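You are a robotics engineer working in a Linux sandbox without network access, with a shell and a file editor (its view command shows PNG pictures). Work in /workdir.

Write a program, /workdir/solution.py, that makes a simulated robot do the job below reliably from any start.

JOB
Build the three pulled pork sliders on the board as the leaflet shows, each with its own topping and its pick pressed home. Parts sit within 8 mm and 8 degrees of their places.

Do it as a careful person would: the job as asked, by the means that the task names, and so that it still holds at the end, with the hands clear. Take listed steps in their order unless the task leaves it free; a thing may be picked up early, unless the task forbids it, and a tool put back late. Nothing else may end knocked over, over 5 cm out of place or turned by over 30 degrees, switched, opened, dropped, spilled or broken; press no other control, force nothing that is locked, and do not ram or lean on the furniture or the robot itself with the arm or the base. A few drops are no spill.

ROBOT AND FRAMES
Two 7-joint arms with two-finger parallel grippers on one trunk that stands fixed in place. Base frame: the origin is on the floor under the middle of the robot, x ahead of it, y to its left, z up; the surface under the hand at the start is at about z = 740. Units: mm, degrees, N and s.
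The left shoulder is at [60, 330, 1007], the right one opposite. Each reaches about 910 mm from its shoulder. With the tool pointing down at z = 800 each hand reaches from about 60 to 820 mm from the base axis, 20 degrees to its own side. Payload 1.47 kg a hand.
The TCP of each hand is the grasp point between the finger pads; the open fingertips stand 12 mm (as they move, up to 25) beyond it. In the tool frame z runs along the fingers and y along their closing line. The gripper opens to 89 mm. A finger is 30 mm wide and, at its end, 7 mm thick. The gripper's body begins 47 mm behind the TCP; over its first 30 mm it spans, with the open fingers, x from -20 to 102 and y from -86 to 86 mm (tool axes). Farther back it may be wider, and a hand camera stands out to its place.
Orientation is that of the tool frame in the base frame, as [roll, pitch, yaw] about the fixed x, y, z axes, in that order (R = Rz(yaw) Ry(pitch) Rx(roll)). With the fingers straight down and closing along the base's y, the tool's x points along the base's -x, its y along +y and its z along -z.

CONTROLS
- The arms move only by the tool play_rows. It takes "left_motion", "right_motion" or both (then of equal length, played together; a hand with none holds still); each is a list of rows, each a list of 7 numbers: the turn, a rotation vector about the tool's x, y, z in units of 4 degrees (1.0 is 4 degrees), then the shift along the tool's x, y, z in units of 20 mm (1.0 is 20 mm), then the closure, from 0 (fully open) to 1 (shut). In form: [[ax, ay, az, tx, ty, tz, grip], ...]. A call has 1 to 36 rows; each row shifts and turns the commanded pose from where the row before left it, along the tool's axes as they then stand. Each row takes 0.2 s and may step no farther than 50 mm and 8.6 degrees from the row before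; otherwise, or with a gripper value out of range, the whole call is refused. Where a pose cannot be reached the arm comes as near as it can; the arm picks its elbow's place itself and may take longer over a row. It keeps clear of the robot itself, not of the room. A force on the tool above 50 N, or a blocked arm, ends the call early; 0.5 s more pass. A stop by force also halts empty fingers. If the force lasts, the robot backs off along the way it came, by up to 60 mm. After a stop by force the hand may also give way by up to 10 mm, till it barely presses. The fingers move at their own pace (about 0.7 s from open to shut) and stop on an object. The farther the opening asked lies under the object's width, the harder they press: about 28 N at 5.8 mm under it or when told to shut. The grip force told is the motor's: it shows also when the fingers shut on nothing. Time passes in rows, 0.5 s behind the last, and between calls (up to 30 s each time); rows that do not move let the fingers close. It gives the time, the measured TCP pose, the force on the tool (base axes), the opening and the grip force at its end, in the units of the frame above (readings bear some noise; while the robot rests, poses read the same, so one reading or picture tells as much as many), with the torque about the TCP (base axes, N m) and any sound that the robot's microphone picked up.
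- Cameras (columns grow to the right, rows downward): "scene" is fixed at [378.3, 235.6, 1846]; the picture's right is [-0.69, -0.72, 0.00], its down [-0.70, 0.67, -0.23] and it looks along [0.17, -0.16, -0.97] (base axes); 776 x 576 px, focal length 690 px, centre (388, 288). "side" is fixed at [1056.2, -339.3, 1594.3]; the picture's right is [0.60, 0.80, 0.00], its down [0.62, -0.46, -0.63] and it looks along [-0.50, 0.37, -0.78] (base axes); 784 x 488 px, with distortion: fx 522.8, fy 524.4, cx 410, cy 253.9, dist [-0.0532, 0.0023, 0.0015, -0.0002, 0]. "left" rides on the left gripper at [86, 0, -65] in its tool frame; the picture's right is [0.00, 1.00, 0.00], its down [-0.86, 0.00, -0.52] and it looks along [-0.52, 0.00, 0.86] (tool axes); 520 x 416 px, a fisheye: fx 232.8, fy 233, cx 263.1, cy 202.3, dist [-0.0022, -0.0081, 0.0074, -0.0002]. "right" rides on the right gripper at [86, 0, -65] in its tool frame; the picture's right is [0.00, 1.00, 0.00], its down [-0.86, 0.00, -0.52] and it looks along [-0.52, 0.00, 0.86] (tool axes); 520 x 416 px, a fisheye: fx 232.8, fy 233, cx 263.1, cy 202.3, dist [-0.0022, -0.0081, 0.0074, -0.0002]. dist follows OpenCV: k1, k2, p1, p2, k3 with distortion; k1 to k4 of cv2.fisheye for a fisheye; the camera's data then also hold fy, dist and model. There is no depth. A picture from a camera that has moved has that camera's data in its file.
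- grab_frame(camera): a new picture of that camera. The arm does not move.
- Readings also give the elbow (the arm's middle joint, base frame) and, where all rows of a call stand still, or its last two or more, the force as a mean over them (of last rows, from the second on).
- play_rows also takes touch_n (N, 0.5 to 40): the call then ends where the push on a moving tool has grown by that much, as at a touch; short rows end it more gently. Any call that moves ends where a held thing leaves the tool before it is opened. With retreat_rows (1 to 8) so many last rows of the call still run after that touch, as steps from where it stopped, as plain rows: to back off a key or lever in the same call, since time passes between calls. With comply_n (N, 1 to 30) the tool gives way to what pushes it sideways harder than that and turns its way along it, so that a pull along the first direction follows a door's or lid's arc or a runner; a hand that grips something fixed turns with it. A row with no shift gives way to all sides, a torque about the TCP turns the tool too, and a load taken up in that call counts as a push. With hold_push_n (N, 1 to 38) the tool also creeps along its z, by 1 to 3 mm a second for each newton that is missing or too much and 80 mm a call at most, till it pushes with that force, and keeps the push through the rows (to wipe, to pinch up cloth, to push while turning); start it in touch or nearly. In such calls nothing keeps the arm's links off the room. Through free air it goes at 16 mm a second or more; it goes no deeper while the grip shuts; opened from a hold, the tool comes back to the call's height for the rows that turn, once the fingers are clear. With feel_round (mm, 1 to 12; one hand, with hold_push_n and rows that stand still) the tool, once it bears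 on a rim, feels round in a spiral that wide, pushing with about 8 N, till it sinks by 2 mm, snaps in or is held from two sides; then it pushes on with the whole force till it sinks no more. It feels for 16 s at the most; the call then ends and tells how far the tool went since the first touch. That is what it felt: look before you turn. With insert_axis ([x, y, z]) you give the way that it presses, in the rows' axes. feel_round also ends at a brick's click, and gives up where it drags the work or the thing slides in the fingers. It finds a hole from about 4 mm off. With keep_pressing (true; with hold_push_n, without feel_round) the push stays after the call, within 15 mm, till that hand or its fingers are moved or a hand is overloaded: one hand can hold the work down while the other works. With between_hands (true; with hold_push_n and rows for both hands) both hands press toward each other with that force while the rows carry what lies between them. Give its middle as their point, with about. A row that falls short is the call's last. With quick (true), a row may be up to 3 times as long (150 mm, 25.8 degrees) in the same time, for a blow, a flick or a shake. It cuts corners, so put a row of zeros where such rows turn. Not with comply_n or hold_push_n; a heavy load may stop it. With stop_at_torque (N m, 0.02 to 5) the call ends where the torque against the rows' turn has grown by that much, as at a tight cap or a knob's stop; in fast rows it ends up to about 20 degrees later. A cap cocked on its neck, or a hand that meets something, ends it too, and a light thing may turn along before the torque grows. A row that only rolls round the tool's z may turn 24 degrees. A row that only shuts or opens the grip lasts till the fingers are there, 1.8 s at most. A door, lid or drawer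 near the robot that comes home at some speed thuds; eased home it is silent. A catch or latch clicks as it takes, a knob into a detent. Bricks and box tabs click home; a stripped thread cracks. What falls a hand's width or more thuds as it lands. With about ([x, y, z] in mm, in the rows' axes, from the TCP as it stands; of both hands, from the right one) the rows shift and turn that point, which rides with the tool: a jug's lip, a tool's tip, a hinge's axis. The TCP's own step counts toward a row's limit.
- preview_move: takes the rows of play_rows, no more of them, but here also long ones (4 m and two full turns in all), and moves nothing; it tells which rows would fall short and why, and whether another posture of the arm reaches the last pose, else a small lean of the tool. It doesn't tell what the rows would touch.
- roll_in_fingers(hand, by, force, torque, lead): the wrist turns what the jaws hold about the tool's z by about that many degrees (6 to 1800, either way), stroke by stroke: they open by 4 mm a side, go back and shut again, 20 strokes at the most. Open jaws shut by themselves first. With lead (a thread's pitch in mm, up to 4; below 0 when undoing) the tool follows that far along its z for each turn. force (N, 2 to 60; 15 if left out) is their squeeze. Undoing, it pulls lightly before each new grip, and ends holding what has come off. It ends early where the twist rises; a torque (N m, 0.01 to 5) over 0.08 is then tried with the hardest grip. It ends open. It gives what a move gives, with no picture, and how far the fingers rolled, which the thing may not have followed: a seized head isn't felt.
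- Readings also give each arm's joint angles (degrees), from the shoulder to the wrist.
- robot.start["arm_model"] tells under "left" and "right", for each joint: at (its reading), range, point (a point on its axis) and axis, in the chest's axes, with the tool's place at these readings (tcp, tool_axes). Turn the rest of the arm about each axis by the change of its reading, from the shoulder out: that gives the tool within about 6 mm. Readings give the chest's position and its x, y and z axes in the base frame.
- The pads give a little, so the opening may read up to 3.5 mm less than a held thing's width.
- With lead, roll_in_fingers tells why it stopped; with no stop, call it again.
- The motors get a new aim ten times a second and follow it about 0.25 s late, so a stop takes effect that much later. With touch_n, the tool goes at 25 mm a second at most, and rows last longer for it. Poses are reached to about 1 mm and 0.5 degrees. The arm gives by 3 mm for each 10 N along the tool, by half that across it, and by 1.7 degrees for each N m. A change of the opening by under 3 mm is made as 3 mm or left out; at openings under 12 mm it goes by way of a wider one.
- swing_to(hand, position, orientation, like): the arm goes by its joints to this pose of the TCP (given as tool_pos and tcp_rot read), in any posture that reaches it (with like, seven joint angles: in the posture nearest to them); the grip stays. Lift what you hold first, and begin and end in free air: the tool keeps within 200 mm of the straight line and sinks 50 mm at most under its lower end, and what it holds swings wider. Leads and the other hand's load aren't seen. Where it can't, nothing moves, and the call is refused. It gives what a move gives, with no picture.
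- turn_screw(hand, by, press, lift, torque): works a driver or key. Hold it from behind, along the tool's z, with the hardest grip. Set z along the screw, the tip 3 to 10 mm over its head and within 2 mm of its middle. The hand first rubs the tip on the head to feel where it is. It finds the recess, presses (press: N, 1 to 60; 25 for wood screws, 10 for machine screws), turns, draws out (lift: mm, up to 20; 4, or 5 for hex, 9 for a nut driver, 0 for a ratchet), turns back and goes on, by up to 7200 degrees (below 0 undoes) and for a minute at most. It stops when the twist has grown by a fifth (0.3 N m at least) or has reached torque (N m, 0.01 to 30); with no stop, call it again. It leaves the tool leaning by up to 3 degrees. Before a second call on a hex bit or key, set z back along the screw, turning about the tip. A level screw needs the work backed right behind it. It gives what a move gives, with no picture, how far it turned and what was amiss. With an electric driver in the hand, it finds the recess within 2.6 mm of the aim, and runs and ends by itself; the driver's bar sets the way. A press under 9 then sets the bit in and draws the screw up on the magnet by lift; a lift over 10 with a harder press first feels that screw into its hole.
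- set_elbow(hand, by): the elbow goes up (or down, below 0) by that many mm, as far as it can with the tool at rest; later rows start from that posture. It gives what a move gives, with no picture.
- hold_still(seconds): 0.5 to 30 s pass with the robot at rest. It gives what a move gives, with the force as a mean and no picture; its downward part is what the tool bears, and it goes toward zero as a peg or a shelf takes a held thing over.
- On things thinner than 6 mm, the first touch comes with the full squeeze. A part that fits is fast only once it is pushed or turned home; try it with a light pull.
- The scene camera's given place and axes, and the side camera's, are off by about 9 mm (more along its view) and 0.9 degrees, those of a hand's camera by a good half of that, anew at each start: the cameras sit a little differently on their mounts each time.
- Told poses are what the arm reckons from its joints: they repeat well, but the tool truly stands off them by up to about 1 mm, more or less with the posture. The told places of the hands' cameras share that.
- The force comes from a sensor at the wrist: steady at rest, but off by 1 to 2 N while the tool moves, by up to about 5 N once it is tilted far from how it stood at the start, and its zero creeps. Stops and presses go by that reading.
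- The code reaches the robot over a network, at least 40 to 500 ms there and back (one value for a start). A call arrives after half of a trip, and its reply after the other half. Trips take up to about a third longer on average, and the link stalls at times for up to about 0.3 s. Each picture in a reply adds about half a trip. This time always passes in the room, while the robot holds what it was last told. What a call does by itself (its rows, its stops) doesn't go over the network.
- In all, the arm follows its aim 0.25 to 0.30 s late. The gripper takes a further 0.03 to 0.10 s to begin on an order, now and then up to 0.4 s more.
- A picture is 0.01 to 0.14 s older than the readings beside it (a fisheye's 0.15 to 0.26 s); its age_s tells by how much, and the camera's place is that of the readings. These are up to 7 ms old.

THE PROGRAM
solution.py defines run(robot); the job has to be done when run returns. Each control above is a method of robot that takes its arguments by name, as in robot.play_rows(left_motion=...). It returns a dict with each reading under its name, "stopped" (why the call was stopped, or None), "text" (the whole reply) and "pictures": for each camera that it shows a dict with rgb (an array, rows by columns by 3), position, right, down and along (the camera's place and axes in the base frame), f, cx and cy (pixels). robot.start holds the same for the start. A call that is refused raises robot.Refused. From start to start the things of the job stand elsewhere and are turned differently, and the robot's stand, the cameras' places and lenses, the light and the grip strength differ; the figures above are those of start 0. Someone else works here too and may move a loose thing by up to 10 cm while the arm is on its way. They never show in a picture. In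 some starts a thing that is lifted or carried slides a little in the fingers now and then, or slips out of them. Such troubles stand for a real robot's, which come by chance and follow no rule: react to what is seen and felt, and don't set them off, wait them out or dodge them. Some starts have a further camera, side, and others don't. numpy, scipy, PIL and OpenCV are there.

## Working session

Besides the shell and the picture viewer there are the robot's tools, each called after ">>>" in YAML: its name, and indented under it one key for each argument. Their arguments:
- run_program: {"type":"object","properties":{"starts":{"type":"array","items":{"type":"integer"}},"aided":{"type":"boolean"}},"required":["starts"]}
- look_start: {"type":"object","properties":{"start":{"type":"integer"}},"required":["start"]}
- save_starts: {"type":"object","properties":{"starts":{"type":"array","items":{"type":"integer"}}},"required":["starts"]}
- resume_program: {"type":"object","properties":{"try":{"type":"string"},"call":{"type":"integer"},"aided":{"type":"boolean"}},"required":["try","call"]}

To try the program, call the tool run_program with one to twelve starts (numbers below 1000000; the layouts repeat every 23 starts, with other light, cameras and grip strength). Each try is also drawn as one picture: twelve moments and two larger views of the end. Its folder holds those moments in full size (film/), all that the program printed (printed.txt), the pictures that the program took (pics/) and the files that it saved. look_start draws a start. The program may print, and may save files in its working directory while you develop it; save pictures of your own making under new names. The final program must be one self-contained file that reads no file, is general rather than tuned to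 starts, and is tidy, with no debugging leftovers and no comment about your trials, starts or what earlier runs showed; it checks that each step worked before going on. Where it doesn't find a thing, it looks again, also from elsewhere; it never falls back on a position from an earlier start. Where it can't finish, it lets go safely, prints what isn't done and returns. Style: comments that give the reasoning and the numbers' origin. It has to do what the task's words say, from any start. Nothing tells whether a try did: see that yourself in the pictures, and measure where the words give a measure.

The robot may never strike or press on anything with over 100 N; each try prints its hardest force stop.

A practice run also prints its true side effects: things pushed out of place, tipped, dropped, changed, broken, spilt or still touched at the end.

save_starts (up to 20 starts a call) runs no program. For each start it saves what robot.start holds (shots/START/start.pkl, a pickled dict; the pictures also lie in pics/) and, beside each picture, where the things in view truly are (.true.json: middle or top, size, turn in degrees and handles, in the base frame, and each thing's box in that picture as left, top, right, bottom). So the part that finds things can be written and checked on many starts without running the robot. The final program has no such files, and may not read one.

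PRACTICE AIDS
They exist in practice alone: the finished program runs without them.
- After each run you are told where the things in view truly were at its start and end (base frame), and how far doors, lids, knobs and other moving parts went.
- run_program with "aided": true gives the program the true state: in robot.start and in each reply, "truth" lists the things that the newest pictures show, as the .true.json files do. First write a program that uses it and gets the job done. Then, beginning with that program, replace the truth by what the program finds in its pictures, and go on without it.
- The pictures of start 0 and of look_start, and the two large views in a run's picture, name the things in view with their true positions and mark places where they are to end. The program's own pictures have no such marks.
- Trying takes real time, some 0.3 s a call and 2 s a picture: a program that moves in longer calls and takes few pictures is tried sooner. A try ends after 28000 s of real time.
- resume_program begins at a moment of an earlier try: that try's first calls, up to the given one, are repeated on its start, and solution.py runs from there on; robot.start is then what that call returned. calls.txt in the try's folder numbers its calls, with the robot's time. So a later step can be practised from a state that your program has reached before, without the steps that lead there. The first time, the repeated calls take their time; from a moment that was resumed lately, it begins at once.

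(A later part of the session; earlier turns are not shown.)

```bash
cd /workdir && cat w/p3.py
```

```text
# ---------------------------------------------------------------- the job

# held: the part's foot in the tool's axes. source, heading: where and how it was picked up.
Load = namedtuple("Load", "part held source heading")


def opening(part):
    """7 to spare on either side, which still fits between a part and its dish's rim; 10 for a pick."""
    return 2 * part.radius + (20 if part in PICKS else 14)


def sag(part):
    """Extra room under a load. A thick part can slide down by 14 and still be held; the usual margins cover 6."""
    return 8 if part in (BOTTOM, PORK, TOP) else 0


def grasp_pose(part, foot, heading, tilt=TILT):
    """Where the TCP goes, by the closed fingers' lowest corner.

    The pads rise ahead of that corner, so it goes a little behind the part's middle: 1.5 over the floor for food, and
    7 under the head for a pick, which leaves more of the stem free than goes into the bun.
    """
    behind = 4 if part in PICKS else (45 - tilt) / 5
    corner = foot + (39 if part in PICKS else 1.5) * UP - behind * unit(heading)
    return corner - tool_axes(heading, tilt) @ [-15, 0, fingertip(max(part.squeeze, 14))]


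class Job:
    def __init__(self, robot):
        self.robot = robot
        self.hands = [Hand(robot, "left"), Hand(robot, "right")]
        self.board = None
        self.stacks = [[], [], []]  # the parts built into each slider, from the left
        self.loose = []  # (part, foot) of the unused parts, as last seen
        self.strays = {}  # part: where it was dropped or left askew
        self.blocked = []  # (foot, heading) of grasps and close looks that failed

    # -- sharing the table between the arms

    def clear_for(self, hand):
        for other in self.hands:
            if other is not hand:
                other.park()

    def take_hand(self, *points):
        """The hand that reaches all the points best. Only one arm works at a time, so the other is parked."""
        hand = min(self.hands, key=lambda hand: (hand.strain(np.array(points)), apart(points[0], hand.shoulder)))
        self.clear_for(hand)
        return hand

    def surveys(self):
        """Wide views for a search: the scene camera's, then the hands' from the middle of the table outward."""
        self.clear_for(None)
        yield View(self.robot.grab_frame(camera="scene")["pictures"]["scene"])
        for x, y in ((540, 0), (560, -260), (560, 300), (700, 0), (660, -450), (660, 500),
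                     (420, 80), (480, -520), (480, 560)):
            point = np.array([x, y, TABLE_Z])
            yield self.take_hand(point).look_down(point, HIGH_Z + 10)

    # -- the board and what is built on it

    def site(self, index, layers=None):
        """Where the foot of a slider's next layer belongs, or that of the layer with this number."""
        level = BOARD_Z + sum(part.height for part in self.stacks[index][:layers] if part not in PICKS)
        return at_height(ring_centres(self.board)[index], level)

    def track_board(self, view):
        """Follows the board, which may have been moved. Its ends are alike, so the yaw nearest the last one is kept."""
        board = fit_board(view, self.board)
        if board is None:
            board = spot_board(view)
            board = None if board is None else fit_board(view, board)
        if board is None:
            raise Trouble("the board is not seen")
        board[2] = self.board[2] + (board[2] - self.board[2] + 90) % 180 - 90
        self.board = board

    def find_board(self):
        for view in self.surveys():
            board = spot_board(view)
            if board is None:
                continue
            self.board = board - [0, 0, 180]  # the yaw points to the robot's right, so slider 0 is the left one
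            if not self.loose:
                self.note(view, PARTS, WORK_AREA)
            try:
                for hand in self.hands[::-1]:  # the left hand last, as it stays on for the buns
                    self.calibrate_hand(hand)
                return
            except Trouble as trouble:
                print("Looking again: %s." % trouble)
        raise Trouble("the board is not found")

    def calibrate_hand(self, hand):
        """Only views at different headings and tilts tell an error of the mount from one of the board's pose."""
        self.clear_for(hand)
        hand.mount = np.zeros(6)
        self.track_board(hand.look_down(at_height(self.board, BOARD_Z), 960, 20))
        views, boards = [], []
        for ring, turn, tilt, distance in ((0, 0, TILT, 200), (2, 0, TILT, 200), (1, 0, 50, 230),
                                           (1, -40, TILT, 250), (1, 40, TILT, 250)):
            point = ring_centres(self.board)[ring]
            heading = hand.azimuth(point) + turn
            camera = point - distance * tool_axes(heading, tilt - TILT)[:, 2] - 20 * unit(heading)
            target = camera - tool_axes(heading, tilt) @ CAMERA_IN_TOOL
            if (hand.swing if turn else hand.move)(target, heading, tilt):
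                view = hand.look()
                board = fit_board(view, self.board)
                if board is not None:
                    views.append(view)
                    boards.append(board)
        if len(views) < 4:
            raise Trouble("there are too few views of the board")
        hand.mount, self.board = calibrate(views, boards)
        hand.rise(HIGH_Z)
        hand.swing(at_height(hand.position, HIGH_Z), hand.azimuth(hand.position))

    def look_at_site(self, hand, index):
        """A view from straight over a slider; from higher up if the board is not found in it."""
        for z in (TRAVEL_Z, TRAVEL_Z, HIGH_Z + 10, HIGH_Z + 10):
            aim = self.site(index)
            view = hand.look_down(aim, z, 10)
            try:
                self.track_board(view)
            except Trouble:
                continue
            if apart(aim, self.site(index)) < 25:
                return view
        raise Trouble("the board is not seen")

    def see_layer(self, view, index, layer, reach):
        part = self.stacks[index][layer]
        if part in PICKS:
            bun = self.see_layer(view, index, layer - 1, reach)
            return bun and measure(view, part, bun.foot + (TOP.height - PICK_DEPTH) * UP, 4)
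        fix = measure(view, part, self.site(index, layer), reach)
        return None if fix and part is BOTTOM and bare_ring(view, fix) else fix

    def inspect(self, hand, index):
        """Checks a slider from above. Parts that are missing or askew are struck off, to be fetched again."""
        view = self.look_at_site(hand, index)
        stack = self.stacks[index]
        sound = len(stack)
        for layer in reversed(range(len(stack))):
            fix = self.see_layer(view, index, layer, 10)
            if fix:
                print("  inspect", index, stack[layer].name, (fix.foot - self.site(index))[:2].round(1), "swell %.1f support %.2f" % fix[1:])  # DBG
                askew = apart(fix.foot, self.site(index)) > ALLOWED and stack[layer] not in PICKS
                sound = layer if askew else layer + 1
                break
        else:
            if view.shows(self.site(index, 0) + 15 * SPOKES, WOOD_HUE, (0.12, 0.2)).mean() > 0.4:
                sound = 0  # the ring is bare
        if sound < len(stack):
            astray = stack[sound:]
            self.strays.update((part, self.site(index)) for part in astray)
            del stack[sound:]
            raise Trouble("the %s of slider %d is not in its place" % (astray[0].name, index + 1))

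    # -- keeping track of the loose parts

    def note(self, view, parts, area, levels=(DISH_Z,)):
        """Remembers the parts that lie in view, but not those in line with a slider that already has their kind."""
        for part in parts:
            built = [self.site(index) for index in range(3) if part in self.stacks[index]]
            for level in levels:
                for foot in spot(view, part, area, level + (PICK_REST_Z - DISH_Z) * (part in PICKS)):
                    seen_at = foot + eye_level(part) * UP
                    if all(apart(view.onto(seen_at, z), site) > 25 for site in built
                           for z in (BOARD_Z + BOTTOM.height, site[2], site[2] + 35)):
                        self.forget(part, foot)
                        self.loose.append((part, foot))

    def forget(self, part, foot):
        """Two parts of a kind lie over 50 apart, so anything nearer is the same one, seen by another camera."""
        self.loose = [(kind, other) for kind, other in self.loose if kind is not part or apart(other, foot) > 40]

    def take_nearest(self, part, point, within=np.inf):
        feet = [foot for kind, foot in self.loose if kind is part and apart(foot, point) < within]
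        if not feet:
            return None
        foot = min(feet, key=lambda foot: apart(foot, point))
        self.forget(part, foot)
        return foot

    def candidates(self, part, near):
        """Places to look for a part: a stray one first, so that none is left lying; then those seen; then a search."""
        if part in self.strays:
            guess = self.strays[part] if part in PICKS else self.recover(part)
            del self.strays[part]
            if guess is not None:
                yield guess
        views = self.surveys()
        for _ in range(12):
            while (foot := self.take_nearest(part, near)) is None:
                view = next(views, None)
                if view is None:
                    return
                self.note(view, [part], WORK_AREA, LEVELS[1::-1])
            yield foot

    def ground(self, view, part, foot):
        """The height at which a part would rest here: on a slider, the board, the holder, the table or a dish."""
        for index in range(3):
            if apart(foot, self.site(index)) < BOTTOM.radius:
                return self.site(index)[2] - PICK_DEPTH * (part in PICKS)
        on_board = np.abs(unit(self.board[2] + np.array([0, 90])) @ (foot - at_height(self.board, 0))) < BOARD_HALF
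        if on_board.all():
            return BOARD_Z
        if part in PICKS:
            return PICK_REST_Z
        around = at_height(foot, TABLE_Z) + (part.radius + 8) * SPOKES
        return TABLE_Z if view.shows(around, TABLE_HUE).mean() > 0.4 else DISH_Z

    def settle(self, view, part, foot):
        """A height from pictures is good to a few mm, so the ground's is taken where the two agree."""
        level = self.ground(view, part, foot)
        return at_height(foot, level) if abs(foot[2] - level) < 7 else foot

    # -- finding room for the gripper

    def obstacles(self, but=None):
        """Rows of (x, y, radius, top) for the loose parts, the picks' holder and the sliders, but the one at but."""
        things = [(*foot[:2], part.radius, foot[2] + part.height) for part, foot in self.loose]
        things += [(*foot[:2], 28, HOLDER_Z) for part, foot in self.loose if part in PICKS]
        for index, stack in enumerate(self.stacks):
            site = self.site(index)
            if stack and (but is None or apart(site, but) > 30):
                things.append((*site[:2], BOTTOM.radius, site[2]))
                if stack[-1] in PICKS:
                    things.append((*site[:2], 9, site[2] + stack[-1].height - PICK_DEPTH))
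        return np.array(things).reshape(-1, 4)

    def neighbours(self, part, foot, view=None):
        """The obstacles for a grasp. A dropped part may lie against anything, so those in the picture are added."""
        things = self.obstacles(foot)
        level = view and self.ground(view, part, foot)
        if level not in (TABLE_Z, DISH_Z):
            return things
        points = grid(square(foot, 60), RIM_Z - 3, 4)
        taken, clearance = view.covered(points), apart(points, foot) - part.radius
        if level == DISH_Z:  # only the dish's rim, where it is in the fingers' sweep: they must not pinch it too
            taken &= ~binary_erosion(taken, border_value=1) & (clearance > -3) & (clearance < 17)
        else:
            taken &= clearance > 5
        return np.vstack([things, *[(x, y, 3, RIM_Z) for x, y, _ in points[taken]]])

    def merit(self, hand, part, foot, turn, things):
        """Rates a grasp that is turned from the arm's own direction by the room that the closing gripper has.

        6 of room is plenty, and a lack of the last 2 counts threefold. Turning costs a little; a failed way, much.
        """
        heading = hand.azimuth(foot) + turn
        sweep = np.vstack([underside(gap) for gap in np.linspace(2 * part.radius, opening(part), 3)])
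        points = (grasp_pose(part, foot, heading) + sweep @ tool_axes(heading).T)[:, None]
        room = np.maximum(apart(points, things) - things[:, 2], points[..., 2] - things[:, 3]).min(initial=6)
        failed = sum(apart(foot, place) < 20 and abs(heading - other) < 20 for place, other in self.blocked)
        return room + 2 * min(room - 2, 0) - abs(turn) / 30 - 12 * failed

    def choose_heading(self, hand, part, foot, view=None):
        things = self.neighbours(part, foot, view)
        turn = max(range(-75, 76, 15), key=lambda turn: self.merit(hand, part, foot, turn, things))
        return hand.azimuth(foot) + turn

    def free_spot(self, hand, stray):
        """A bare spot of the table near a stray part, at a reach where the tool can lean both ways."""
        view = hand.look_down(hand.shoulder + 420 * unit(0) + TABLE_Z * UP, HIGH_Z + 10)
        things = self.obstacles()
        own = 36 * (stray[2] == TABLE_Z)  # the stray part is no obstacle to itself
        offsets = grid((-150, 151, -60, 61), 0, 10)  # what the gripper sweeps; the part itself needs the middle 130

        def clutter(place):
            points = place + offsets[..., :2] @ unit(hand.azimuth(place) + np.array([0, 90]))
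            taken = view.covered(points) & (apart(points, stray) > own)
            crowded = (apart(points[..., None, :], things) < things[:, 2] + 30).any(-1)
            weight = np.where(np.abs(offsets[..., 0]) < 65, 10, 1)
            return (weight * taken + 10 * crowded).sum() + apart(place, stray) / 10

        return min((hand.shoulder + reach * unit(azimuth) + TABLE_Z * UP
                    for reach in (450, 480, 510) for azimuth in range(-56, 57, 4)), key=clutter)

    # -- picking up

    def hover(self, hand, part, foot, heading):
        """Brings the open fingers just over a part and takes the last picture before the grasp."""
        hand.asked_gap = opening(part)
        target = grasp_pose(part, foot, heading) + (32 if part in PICKS else part.height + 22) * UP
        shape = underside(hand.asked_gap) @ tool_axes(heading).T
        target[2] = max(target[2], clear_height(target, shape, self.obstacles(foot)))
        hand.travel(at_height(target, TRAVEL_Z), heading)
        if not hand.move(target):
            raise Trouble("the hand does not get over the " + part.name)
        return hand.look()

    def sight(self, hand, part, guess):
< truncated lines 296-401 >
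...elow = self.see_layer(view, index, -1, 8) if stack else None
                print("  below", below and ((below.foot - self.site(index))[:2].round(1), round(below.swell, 1), round(below.support, 2)))  # DBG
                if not stack or below and apart(below.foot, self.site(index)) < ALLOWED + 1:
                    break
            if not inspected:  # the board or the layer below is not where it was: look from above
                print("  site in doubt", board)  # DBG
                self.inspect(hand, index)
                self.check_load(hand)
        return view

    def lower(self, hand, foot):
        """Sets the load down. It is let go 1.5 above its place or at a touch, so that it presses no dent."""
        target = foot - hand.axes @ hand.load.held
        self.check_load(hand, hand.move(at_height(target, hand.position[2]), step=25))
        self.check_load(hand, hand.move(target + (10 + sag(hand.load.part)) * UP, step=15))
        hand.move(target + 1.5 * UP, step=2, touch_n=4)
        self.release(hand)

    def release(self, hand):
        hand.set_gap(opening(hand.load.part) - 2)
        hand.load = None

    # -- getting a dropped part back

    def find_tumbled(self, part, guess):
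        """Searches near guess, then everywhere. Gives (hand, view, centre, axis) of a stray part, or None."""
        # A bun bottom's underside has the hue of a bun top, so the tops are left out for it, too.
        taken = [foot + waist(kind) * UP for kind, foot in self.loose if kind is part or (part, kind) == (BOTTOM, TOP)]
        taken += [self.site(index, stack.index(part)) + waist(part) * UP
                  for index, stack in enumerate(self.stacks) if part in stack]
        for view in chain([self.take_hand(guess).look_down(guess, short=20)], self.surveys()):
            from_scene = view.position[2] > 1500
            found = spot_tumbled(view, part, WORK_AREA if from_scene else square(view.position, 220), taken)
            if found and found[2] > 0.42:  # a true part scores 0.45 to 0.8, a mere patch of its hue about 0.3
                # One view leaves the height and the sense of the lean open; views from three sides settle them.
                hand = self.take_hand(found[0])
                aside = 70 * unit(hand.azimuth(found[0]) + 90)
                views = [hand.look_down(found[0] + k * aside, short=short)
                         for k, short in ((-1, 0), (0, 90), (1, 0), (0, 15))]
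                centre, axis, score = fit_tumbled(views, part, found[0])
                print("  tumbled", centre, "lean %.0f towards %.0f score %.2f" % (np.degrees(np.arccos(axis[2])), np.degrees(np.arctan2(axis[1], axis[0])), score))  # DBG
                if score > 0.42:
                    return hand, views[-1], centre, axis
        return None

    def tip(self, hand, centre, place, tilt, lean):
        """Takes the part gripped at centre to place, turns the tool to tilt and stands the part down, so leaning."""
        part, held = hand.load.part, (centre - hand.position) @ hand.axes
        self.check_load(hand, hand.move(hand.position + 30 * UP, step=15))
        above = place + 55 * UP  # room for the part and the fingers to turn
        self.carry(hand, above, hand.azimuth(place), hand.tilt, 20)
        hand.move(above - tool_axes(hand.heading, tilt) @ held, tilt=tilt)
        self.check_load(hand)
        hand.move(place + (centre_height(part, lean) - 0.5) * UP - hand.axes @ held, step=4, touch_n=3)

    def lay_flat(self, view, part, centre, axis):
        """Grips a leaning part across its level diameter and lays it on a free spot. Gives where it then lies."""
        downhill = np.degrees(np.arctan2(axis[1], axis[0]))
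        things = self.neighbours(part, centre, view)
        options = []
        for hand in self.hands:
            for skew in (0, -15, 15, -30, 30, -45, 45):  # off that diameter, where there is no room on it
                turn = (downhill + skew - hand.azimuth(centre) + 90) % 180 - 90
                closing = unit(hand.azimuth(centre) + turn + 90)
                slant = closing @ axis
                sag = part.radius * abs(normalised(closing - slant * axis)[2])  # of the lower finger's point of touch
                foot = at_height(centre, max(centre[2] - sag - waist(part) - 1, TABLE_Z))
                narrowing = max(2 * part.radius - 2 * centre_height(part, np.degrees(np.arccos(slant))), 0)
                awkward = abs(skew) / 6 + max(abs(turn) - 70, 0) / 2 + hand.strain(foot, 700) / 10
                options.append((self.merit(hand, part, foot, turn, things) - awkward,
                                hand, foot, hand.azimuth(foot) + turn, narrowing))
        hand, foot, heading, narrowing = max(options, key=lambda option: option[0])[1:]
        # The tool undoes as much of the lean as it can near the table; the part falls the rest of the way.
        lean = np.degrees(np.arctan2(-axis @ unit(heading), axis[2]))
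        lean += 180 * (lean < -70)
        tilt = np.clip(TILT - lean, -20, 60)
        self.clear_for(hand)
        place = self.free_spot(hand, foot)
        self.hover(hand, part, foot, heading)
        self.grasp(hand, part, foot, heading, narrowing=narrowing)
        print("  laying flat", hand.side, "turn %.0f skew %.0f lean %.0f" % (heading - hand.azimuth(foot), (heading - downhill + 90) % 180 - 90, lean))  # DBG
        self.tip(hand, centre, place, tilt, lean + tilt - TILT)
        self.release(hand)
        return place

    def turn_over(self, hand, part, foot, heading):
        """Turns a part that lies face down, on a free spot. Gives about where it then lies.

        Near the table the tool can only turn from a tilt of 60 to one of -30. That stands the part on its edge; a push
        by its radius then leans it over its foot, so that it falls face up.
        """
        place = self.free_spot(hand, foot)
        self.hover(hand, part, foot, heading)
        self.grasp(hand, part, foot, heading)
        self.carry(hand, place + 15 * UP, hand.azimuth(place), hang=10)
        self.lower(hand, place)
        self.strays[part] = place
        hand.rise(HIGH_Z)
        hand.swing(hand.position, hand.heading)  # the wrist needs its whole range now
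        self.hover(hand, part, place, hand.heading)
        self.grasp(hand, part, place, hand.heading, 60)
        self.tip(hand, place + part.height / 2 * UP, place, -30, 90)
        hand.follow([(hand.position + push * unit(hand.heading) - press * UP, hand.axes)
                     for push, press in np.linspace((0, 2), (28, 4), 8)])
        self.release(hand)
        return place + 35 * unit(hand.heading)

    def recover(self, part):
        """Gets a stray part to lie flat and face up. Gives its foot, or None if there is no such part."""
        for _ in range(5):
            found = self.find_tumbled(part, self.strays[part])
            if found is None:
                return None
            hand, view, centre, axis = found
            foot = centre - waist(part) * UP
            level = self.ground(view, part, foot)
            # The height is fitted better than the lean: a part that is as low as a flat one cannot lean much.
            resting = foot[2] < level + 6 or abs(centre[2] - (level + part.height - waist(part))) < 4
            if axis[2] < np.cos(np.radians(25 if resting else 12)):
                self.strays[part] = self.lay_flat(view, part, centre, axis)
                continue
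            foot = at_height(foot, level) if resting else foot
            heading = self.choose_heading(hand, part, foot, view)
            view = self.hover(hand, part, foot, heading)
            if face_up(view, part, foot):
                return foot
            if part is BOTTOM and find_hole(view, foot) is not None:
                self.loose.append((TOP, foot))  # not the stray at all, but a bun top
            else:
                self.strays[part] = self.turn_over(hand, part, foot, heading)
        raise Trouble("the %s does not come to lie face up" % part.name)

    def put_back(self, hand):
        """Returns the load to where it came from, or to a free spot if that was on the board."""
        part, _, source, heading = hand.load
        self.strays[part] = source
        try:
            if source[2] > RIM_Z and part not in PICKS:
                source = self.strays[part] = self.free_spot(hand, source)
                heading = hand.azimuth(source)
            self.carry(hand, source + 30 * UP, heading)
            self.lower(hand, source)
        except Trouble:
            if hand.holds():  # no way there: go straight down until the load rests on something
                hand.move(hand.position - 200 * UP, step=4, touch_n=3)

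    def let_go(self, hand):
        """Leaves the hand empty, open and in free air, and notes where to look for what it had."""
        if hand.load and hand.holds():
            self.put_back(hand)
        if hand.load:
            self.strays[hand.load.part] = hand.position + hand.axes @ hand.load.held
            self.release(hand)
        if hand.asked_gap < hand.gap + 5 and hand.position[2] < TRAVEL_Z - 10:
            hand.set_gap(min(hand.gap + 14, FULL_GAP))
        hand.rise(TRAVEL_Z)

    # -- the leaflet's steps

    def seat(self, part, index):
        """Lays one layer on a slider."""
        hand = self.fetch(part, self.site(index))
        view = self.present(hand, index)
        reckoned = hand.position + hand.axes @ hand.load.held
        fix = measure(view, part, reckoned, 9)
        print("  held", fix and ((fix.foot - reckoned) @ tool_axes(hand.heading, 0), round(fix.swell, 1), round(fix.support, 2)), hand.gap, hand.grip_force)  # DBG
        # The reckoning and the picture each err by about 1.5, the picture more if the part has sagged: take the mean.
        if fix and fix.support > 0.7:
            hand.load = hand.load._replace(held=hand.axes.T @ ((fix.foot + reckoned) / 2 - hand.position))
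        self.lower(hand, self.site(index))
        self.stacks[index].append(part)
        self.inspect(hand, index)

    def enter_hole(self, hand, hole):
        """Feels for the hole with the pick's point. Gives the TCP's place for the point at the hole's mouth."""
        held, heading = hand.load.held * [1, 0, 1], hand.heading  # the fingers have centred the pick between them
        for ahead, aside in ((0, 0), (3, 0), (-3, 0), (0, 3), (0, -3), (6, 0), (-6, 0)):
            mouth = hole + ahead * unit(heading) + aside * unit(heading + 90) - hand.axes @ held
            self.check_load(hand, hand.move(at_height(mouth, hand.position[2]), step=20))
            hand.move(mouth + 8 * UP, step=10)
            hand.move(mouth - 8 * UP, step=1, touch_n=2.5)  # far too light to dent the crown
            print("  poke", hole.round(1), ahead, aside, (mouth - hand.position).round(1), hand.force)  # DBG
            if mouth[2] - hand.position[2] > 6:
                return mouth
            hand.move(hand.position + 6 * UP)
        raise Trouble("the %s does not find the hole" % hand.load.part.name)

    def press_home(self, hand, mouth):
        """Pushes the pick straight down and tells whether it is home. It is heard to snap in at 9 to 13 N."""
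        hand.heard, rest = "", hand.force[2]
        hand.move(at_height(mouth, min(mouth[2] - PICK_DEPTH + 3, hand.position[2])), step=2, touch_n=4)
        # The arm gives by 3 mm for 10 N, so a step of 1.5 adds 5 N at the most. It may not follow so small a step.
        for step in [1.5] * 15 + [2.5] * 10:
            push, depth = hand.force[2] - rest, mouth[2] - hand.position[2]
            if hand.heard or push > 16 or depth > PICK_DEPTH + 10:
                break
            hand.play([*hand.steps([(at_height(mouth, hand.position[2] - step), hand.axes)]), STILL])
            print("    step", hand.force, (mouth - hand.position).round(1))  # DBG
        print("  pressed", hand.heard, hand.force, rest, (mouth - hand.position).round(1))  # DBG
        return bool(hand.heard) or push > 16 and depth > PICK_DEPTH

    def pin(self, part, index):
        """Presses a slider's pick home."""
        hand = self.fetch(part, self.site(index))
        hole = at_height(hand.load.source, self.site(index)[2])
        if apart(hole, self.site(index)) < 10:  # an earlier attempt has left the pick standing in the bun
            mouth = hand.position + hole - hand.load.source
        else:
            self.check_load(hand, hand.move(hand.position + (HOLDER_Z - PICK_REST_Z + 5) * UP, step=6))
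            view = self.present(hand, index)
            bun = self.see_layer(view, index, -1, 8)
            hole = bun and find_hole(view, bun.foot)
            if hole is None:
                raise Trouble("the bun's hole is not seen")
            mouth = self.enter_hole(hand, hole)
        home = self.press_home(hand, mouth)
        self.release(hand)
        if not home:
            self.strays[part] = hole
            raise Trouble("the %s did not snap home" % part.name)
        self.stacks[index].append(part)
        self.inspect(hand, index)

    def missing(self):
        """The steps still to do, in the leaflet's order. The far slider comes first, to reach over no higher one."""
        order = range(3) if self.board is None else np.argsort(-ring_centres(self.board)[:, 0])
        return [(parts[index], index) for layer, parts in enumerate(LAYERS + [PICKS])
                for index in order if len(self.stacks[index]) <= layer]

    def prepare(self):
        for hand in self.hands:
            hand.swing(*hand.parking_pose())
        self.find_board()

    def build(self):
        """Does the next missing step until none is left and a last look confirms it. A step gets seven attempts."""
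        self.prepare()
        setbacks = []
        while True:
            step = next(iter(self.missing()), None)
            try:
                if step is None:
                    for index in range(3):
                        self.inspect(self.take_hand(self.site(index)), index)
                    return
                (self.pin if step[0] in PICKS else self.seat)(*step)
            except (Trouble, self.robot.Refused) as trouble:
                print("Setback: %s." % trouble)
                for hand in self.hands:
                    self.let_go(hand)
                setbacks.append(step)
                if setbacks.count(step) == 7:
                    raise


def run(robot):
    job = Job(robot)
    try:
        job.build()
        print("The three sliders are built.")
    except (Trouble, robot.Refused) as trouble:
        left = ["the %s of slider %d" % (part.name, index + 1) for part, index in job.missing()]
        print("Stopped: %s. Not done: %s." % (trouble, ", ".join(left) or "the last check"))
    for hand in job.hands:
        try:
            job.let_go(hand)
            hand.park()
        except (Trouble, robot.Refused) as trouble:
            print("The %s hand is not parked: %s." % (hand.side, trouble))
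```

```bash
cd /workdir && sed -n 292,405p w/p3.py
```

```text
            raise Trouble("the hand does not get over the " + part.name)
        return hand.look()

    def sight(self, hand, part, guess):
        """Locates a part from above and from close by. Gives (foot, heading) with the hand over it, or None."""
        for short in (20, 45, 0):  # glare depends on the viewpoint, so each attempt looks from another
            above = hand.look_down(guess, short=short)
            area = square(guess, 170)  # the part may have been moved by 100
            self.note(above, PARTS, area)
            foot = self.take_nearest(part, guess, 30)
            if foot is None:
                self.note(above, [part], area, LEVELS[:0:-1])
                foot = self.take_nearest(part, guess, 150)
            if foot is None:
                return None
            moved, guess = apart(foot, guess) > 30, foot
            if moved:
                continue
            fix = measure(above, part, foot, 3)
            if fix and part not in PICKS and abs(fix.swell) > 1:  # what looks larger lies nearer the camera
                foot = foot + (above.position - foot - eye_level(part) * UP) * fix.swell / (part.radius + fix.swell)
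            # Nothing lies lower than its ground, and the hand must not go down as if it did.
            foot = slide(above, part, foot, max(foot[2], self.ground(above, part, foot)))
            heading = self.choose_heading(hand, part, self.settle(above, part, foot), above)
            close = self.hover(hand, part, foot, heading)
            fix = measure(close, part, foot, max(4, part.radius // 4))
            if fix is None:
                self.blocked.append((foot, heading))
                continue
            point, miss = triangulate(part, [(above, foot), (close, fix.foot)])
            level = self.settle(above, part, point)[2]
            print("  found", part.name, point.round(1), "on", level, "miss %.1f swell %.1f support %.2f" % (miss, fix.swell, fix.support))  # DBG
            if miss < 2.5 and point[2] > TABLE_Z - 10:  # else the part has moved between the two pictures
                return slide(close, part, fix.foot, level), heading
        return None

    def grasp(self, hand, part, foot, heading, tilt=TILT, narrowing=0):
        """Goes down by touch and closes. A slanting part is narrower between the fingers, by narrowing."""
        if not hand.move(grasp_pose(part, foot, heading, tilt), heading, tilt, step=4, touch_n=4):
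            self.give_up_grasp(part, foot, heading, "met something beside")
        caught = False
        for tighter in (0, 0, 0, 3):  # the fingers may need a while to come to rest; 3 is their smallest step
            hand.set_gap(part.squeeze - narrowing - (0 if caught or part in PICKS else tighter))
            # Too wide for a pick's head, or too hard for food: something else is between the fingers as well.
            caught = hand.gap > 17 if part in PICKS else hand.grip_force > DENT_FORCE
            if hand.holds() and hand.grip_force > 0.8 and not (caught or hand.stopped):
                print("  grip", hand.gap, hand.grip_force, hand.force)  # DBG
                hand.load = Load(part, hand.axes.T @ (foot - hand.position), foot, heading)
                return
            print("  settling", hand.gap, hand.grip_force)  # DBG
        self.give_up_grasp(part, foot, heading, "got no clean hold of")

    def give_up_grasp(self, part, foot, heading, why):
        self.blocked.append((foot, heading))
        self.strays[part] = foot
        raise Trouble("the fingers %s the %s" % (why, part.name))

    def fetch(self, part, site):
        """Finds and grips a part, with a hand that also reaches the site. Gives that hand."""
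        for guess in self.candidates(part, site):
            hand = self.take_hand(guess, site)
            hand.asked_gap = opening(part)
            sighting = self.sight(hand, part, guess)
            if sighting:
                self.grasp(hand, part, *sighting)
                return hand
        self.strays[part] = site  # the next attempt searches for one that does not lie flat
        raise Trouble("no %s is found" % part.name)

    # -- carrying and setting down

    def check_load(self, hand, arrived=True):
        for _ in range(3):
            if not hand.holds():
                hand.set_gap(hand.asked_gap)  # so light a grip can read as none for a moment: read it again at rest
        if not hand.holds():
            raise Trouble("the %s slipped out of the fingers" % hand.load.part.name)
        if not arrived:
            self.blocked.append((hand.load.source, hand.load.heading))  # the same grasp would meet the same joint limit
            raise Trouble("the %s did not get to its place" % hand.load.part.name)

    def carry(self, hand, foot, heading, tilt=TILT, hang=0):
        """Carries the load no higher than the things on the way ask, so that a slip is only a short fall.

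        hang is how far a slanting load reaches down below its foot.
        """
        part, held = hand.load[:2]
        things, hang = self.obstacles(), max(hang, sag(part))
        shape = np.vstack([underside(hand.gap), held + (part.radius * SPOKES[::4] - hang * UP) @ hand.axes])
        target = foot - tool_axes(heading, tilt) @ held
        floor = (HOLDER_Z if part in PICKS else BOARD_Z) + 7 + hang - (hand.axes @ held)[2]
        poses = [(hand.position, hand.axes)] + hand.route(at_height(target, hand.position[2]), heading, tilt, 25)
        heights = [max(floor, clear_height(position, shape @ axes.T, things)) for position, axes in poses]
        heights[-1] = max(heights[-1], target[2])
        heights = maximum_filter1d(heights, 3)  # up a step early and down a step late, as the arm cuts corners
        path = [(at_height(position, z), axes) for (position, axes), z in zip(poses, heights)]
        self.check_load(hand, hand.follow(path))

    def present(self, hand, index):
        """Holds the load just short of its slider, where one picture shows the load, the slider and the board."""
        part, stack = hand.load.part, self.stacks[index]
        short = 35 if part in PICKS else 62  # the load's radius and the slider's, and a little more
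        for inspected in (False, True):
            heading = self.choose_heading(hand, part, self.site(index) - PICK_DEPTH * (part in PICKS) * UP)
            self.carry(hand, self.site(index) + (12 + sag(part)) * UP - short * unit(heading), heading)
            view = hand.look()
            board = fit_board(view, self.board)
            if board is not None:
                self.board = board
                below = self.see_layer(view, index, -1, 8) if stack else None
                print("  below", below and ((below.foot - self.site(index))[:2].round(1), round(below.swell, 1), round(below.support, 2)))  # DBG
                if not stack or below and apart(below.foot, self.site(index)) < ALLOWED + 1:
                    break
            if not inspected:  # the board or the layer below is not where it was: look from above
```

```bash
cd /workdir && cat w/p2.py
```

```text
# ---------------------------------------------------------------- moving

def tool_axes(heading, tilt=TILT):
    """The tool's axes, as columns, with the fingers leaning toward heading and closing level across it."""
    ahead, lean = unit(heading), np.radians(tilt)
    x = np.cos(lean) * ahead + np.sin(lean) * UP
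    z = np.sin(lean) * ahead - np.cos(lean) * UP
    return np.column_stack([x, np.cross(z, x), z])


def fingertip(gap):
    """How far beyond the TCP the tips stand. They swing on an arc, from 12 when open to 25 when shut."""
    return np.interp(gap, [0, 18, 49, 58, 71, 89], [25, 25.5, 23.3, 21.9, 18.7, 12.7])


def underside(gap):
    """The points of the leaning gripper that can meet something, in the tool's axes: fingers, body and wrist."""
    tip = fingertip(gap)
    finger = [(0, tip), (7, tip), (13, tip - 18), (22, -18), (42, -40)]  # (outward from the pad, z); it is 30 wide
    points = [(x, side * (gap / 2 + out), z) for x in (-15, 0, 15) for side in (-1, 1) for out, z in finger]
    points += [(-20, y, -47) for y in np.linspace(-86, 86, 15)]
    points += [(-58, y, z) for y in (-22, -7, 7, 22) for z in (-80, -95, -110, -130)]
    return np.array(points)


def clear_height(position, shape, things):
    """The TCP height that keeps a shape 9 above all things within 20 of it. A thing is (x, y, radius, top)."""
    near = apart((position + shape)[:, None], things) < things[:, 2] + 20
    return (things[:, 3] + 9 - shape[:, None, 2])[near].max(initial=0)


class Hand:
    """One arm with its gripper and camera. It works in its shoulder's polar coordinates, which spares the wrist."""

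    def __init__(self, robot, side):
        self.robot, self.side = robot, side
        self.outward = 1 if side == "left" else -1
        self.shoulder = np.array([60.0, 330.0 * self.outward, 0.0])
        self.mount = np.zeros(6)
        self.asked_gap = FULL_GAP
        self.parked = False
        self.load = None
        self.heard = ""
        self.read(robot.start)

    def read(self, reply):
        self.position = np.array(reply[self.side + "_tool_pos"], float)
        self.axes = Rotation.from_euler("xyz", reply[self.side + "_tcp_rot"], degrees=True).as_matrix()
        self.heading = np.degrees(np.arctan2(self.axes[0, 1], -self.axes[1, 1]))
        self.tilt = np.degrees(np.arctan2(self.axes[:, 2] @ unit(self.heading), -self.axes[2, 2]))
        self.joints = np.array(reply[self.side + "_joint angles"], float)
        self.force = np.array(reply[self.side + "_wrist_force"], float)
        self.gap = reply[self.side + "_finger_gap"]
        self.grip_force = reply[self.side + "_finger_force"]
        self.stopped = reply["stopped"] or ""
        self.heard += str(reply.get("heard") or "")

    def azimuth(self, point):
        return np.degrees(np.arctan2(*(point - self.shoulder)[1::-1]))

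    def strain(self, points, limit=770):
        """How far points lie outside the easy reach. The leaning tool gets from 340 to 838 from the shoulder."""
        reach = apart(points, self.shoulder)
        return max(np.max(reach) - limit, 380 - np.min(reach), 0)

    def holds(self):
        """Empty fingers read up to 0.2 N at their asked opening, and more only when they are shut on each other."""
        return self.grip_force > 0.4 and self.gap > 5

    def play(self, steps, **options):
        rows = [[*map(float, step), 1 - self.asked_gap / FULL_GAP] for step in steps]
        self.parked = False
        for first in range(0, len(rows), 36):
            self.read(self.robot.play_rows(**{self.side + "_motion": rows[first:first + 36]}, **options))
            if self.stopped:
                break

    def route(self, target, heading, tilt=TILT, step=40):
        """Poses, a step apart, on an arc round the shoulder."""
        start, end = ([apart(p, self.shoulder), self.azimuth(p), p[2], h, t]
                      for p, h, t in ((self.position, self.heading, self.tilt), (target, heading, tilt)))
        change = np.subtract(end, start)
        length = np.linalg.norm([change[0], np.radians(change[1]) * max(start[0], end[0]), change[2]])
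        count = int(np.ceil(max(length / step, np.hypot(*change[3:]) / 7.5, 1)))
        return [(self.shoulder + reach * unit(azimuth) + z * UP, tool_axes(h, t))
                for reach, azimuth, z, h, t in np.linspace(start, end, count + 1)[1:]]

    def steps(self, poses):
        """Rows through these poses, in units of 4 degrees and 20 mm, and under a row's limit of 8.6 and 50."""
        position, axes = self.position, self.axes
        for next_position, next_axes in poses:
            turn = Rotation.from_matrix(axes.T @ next_axes).as_rotvec(degrees=True)
            shift = next_position - position
            count = int(max(np.linalg.norm(shift) / 45, np.linalg.norm(turn) / 8)) + 1
            for _ in range(count):
                yield [*turn / count / 4, *axes.T @ shift / count / 20]
                axes = axes @ Rotation.from_rotvec(turn / count, degrees=True).as_matrix()
            position = next_position
        yield STILL  # the arm follows a good row late

    def follow(self, poses, **options):
        """Goes through the poses and tells whether it got to the last, to within 3 mm and 3 degrees."""
        position, axes = poses[-1]
        for _ in range(4):
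            self.play(self.steps(poses), **options)
            twist = np.degrees(Rotation.from_matrix(axes.T @ self.axes).magnitude())
            miss = max(np.linalg.norm(self.position - position), twist)
            if not self.stopped and miss < 3:
                return True
            if not self.stopped: print("  short", self.position - position, miss, self.joints)  # DBG
            # Go on after a small miss, and after an alarm that the thing has left the tool while it is still held.
            near_miss = not self.stopped and miss < 15
            if not (near_miss or "left the tool" in self.stopped and self.holds()):
                break
            poses = poses[np.argmin([np.linalg.norm(place - self.position) for place, _ in poses]):]
        return False

    def move(self, target, heading=None, tilt=None, step=40, **options):
        heading = self.heading if heading is None else heading
        tilt = self.tilt if tilt is None else tilt
        return self.follow(self.route(target, heading, tilt, step), **options)

    def rise(self, z):
        for _ in range(3):
            if self.position[2] > z - 3 or self.move(at_height(self.position, z), tilt=TILT):
                return
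        if self.position[2] < z - 15 and not self.swing(at_height(self.position, z), self.heading):
            raise Trouble("the %s hand cannot rise" % self.side)

    def posture(self, position, axes):
        """Joint angles for a pose, by the arm's model, with the elbow up and the upper arm hardly rolled."""
        model = self.robot.start["arm_model"][self.side]
        chest = np.array(self.robot.start["chest position"])

        def miss(joints):
            turn, shift = np.eye(3), chest
            for point, axis, angle in zip(np.array(model["point"]), np.array(model["axis"]), joints - model["at"]):
                joint = Rotation.from_rotvec(axis * angle, degrees=True).as_matrix()
                turn, shift = turn @ joint, shift + turn @ (point - joint @ point)
            twist = Rotation.from_matrix(turn @ np.transpose(model["tool_axes"]) @ axes.T).as_rotvec()
            return np.r_[turn @ model["tcp"] + shift - position, 300 * twist, 0.05 * joints[2]]

        return least_squares(miss, [0, 30, 0, 100, 0, 20, 0], bounds=np.transpose(model["range"])).x

    def swing(self, position, heading, tilt=TILT):
        """Goes by the joints into the plain posture for a pose, and tells whether it got there."""
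        axes = tool_axes(heading, tilt)
        self.parked = False
        try:
            self.read(self.robot.swing_to(
                hand=self.side, position=position.tolist(), like=self.posture(position, axes).tolist(),
                orientation=Rotation.from_matrix(axes).as_euler("xyz", degrees=True).tolist()))
        except self.robot.Refused:
            return False
        return np.linalg.norm(self.position - position) < 3

    def travel(self, target, heading, tilt=TILT):
        """Goes through the free air. Rows can wind up the upper arm's and the forearm's roll; a swing unwinds them."""
        self.rise(TRAVEL_Z)
        if np.abs(self.joints[[2, 4]]).max() < 70 and self.move(target, heading, tilt) and abs(self.joints[2]) < 70:
            return
        self.rise(HIGH_Z)
        if not (self.swing(at_height(target, max(target[2], HIGH_Z)), heading, tilt) and self.move(target)):
            raise Trouble("the %s hand does not get to %s" % (self.side, target.round()))

    def parking_pose(self):
        """High up on the hand's own side, out of the other arm's way and of the scene camera's view of the board."""
        heading = 25 * self.outward
        return self.shoulder + 480 * unit(heading) + HIGH_Z * UP, heading

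    def park(self):
        if not self.parked:
            self.travel(*self.parking_pose())
            self.parked = True

    def set_gap(self, gap):
        self.asked_gap = gap
        for _ in range(3):  # a call that ends early may leave the fingers on their way
            self.play([STILL] * 2)
            if not self.stopped:
                break

    def look(self):
        return View(self.robot.grab_frame(camera=self.side)["pictures"][self.side], self.mount)

    def look_down(self, point, z=TRAVEL_Z, short=0):
        """A picture from over the point, or from short of it, which puts the point farther from the fingers."""
        heading = self.azimuth(point)
        target = point - tool_axes(heading) @ CAMERA_IN_TOOL - short * unit(heading)
        self.travel(at_height(target, z), heading)
        return self.look()
```

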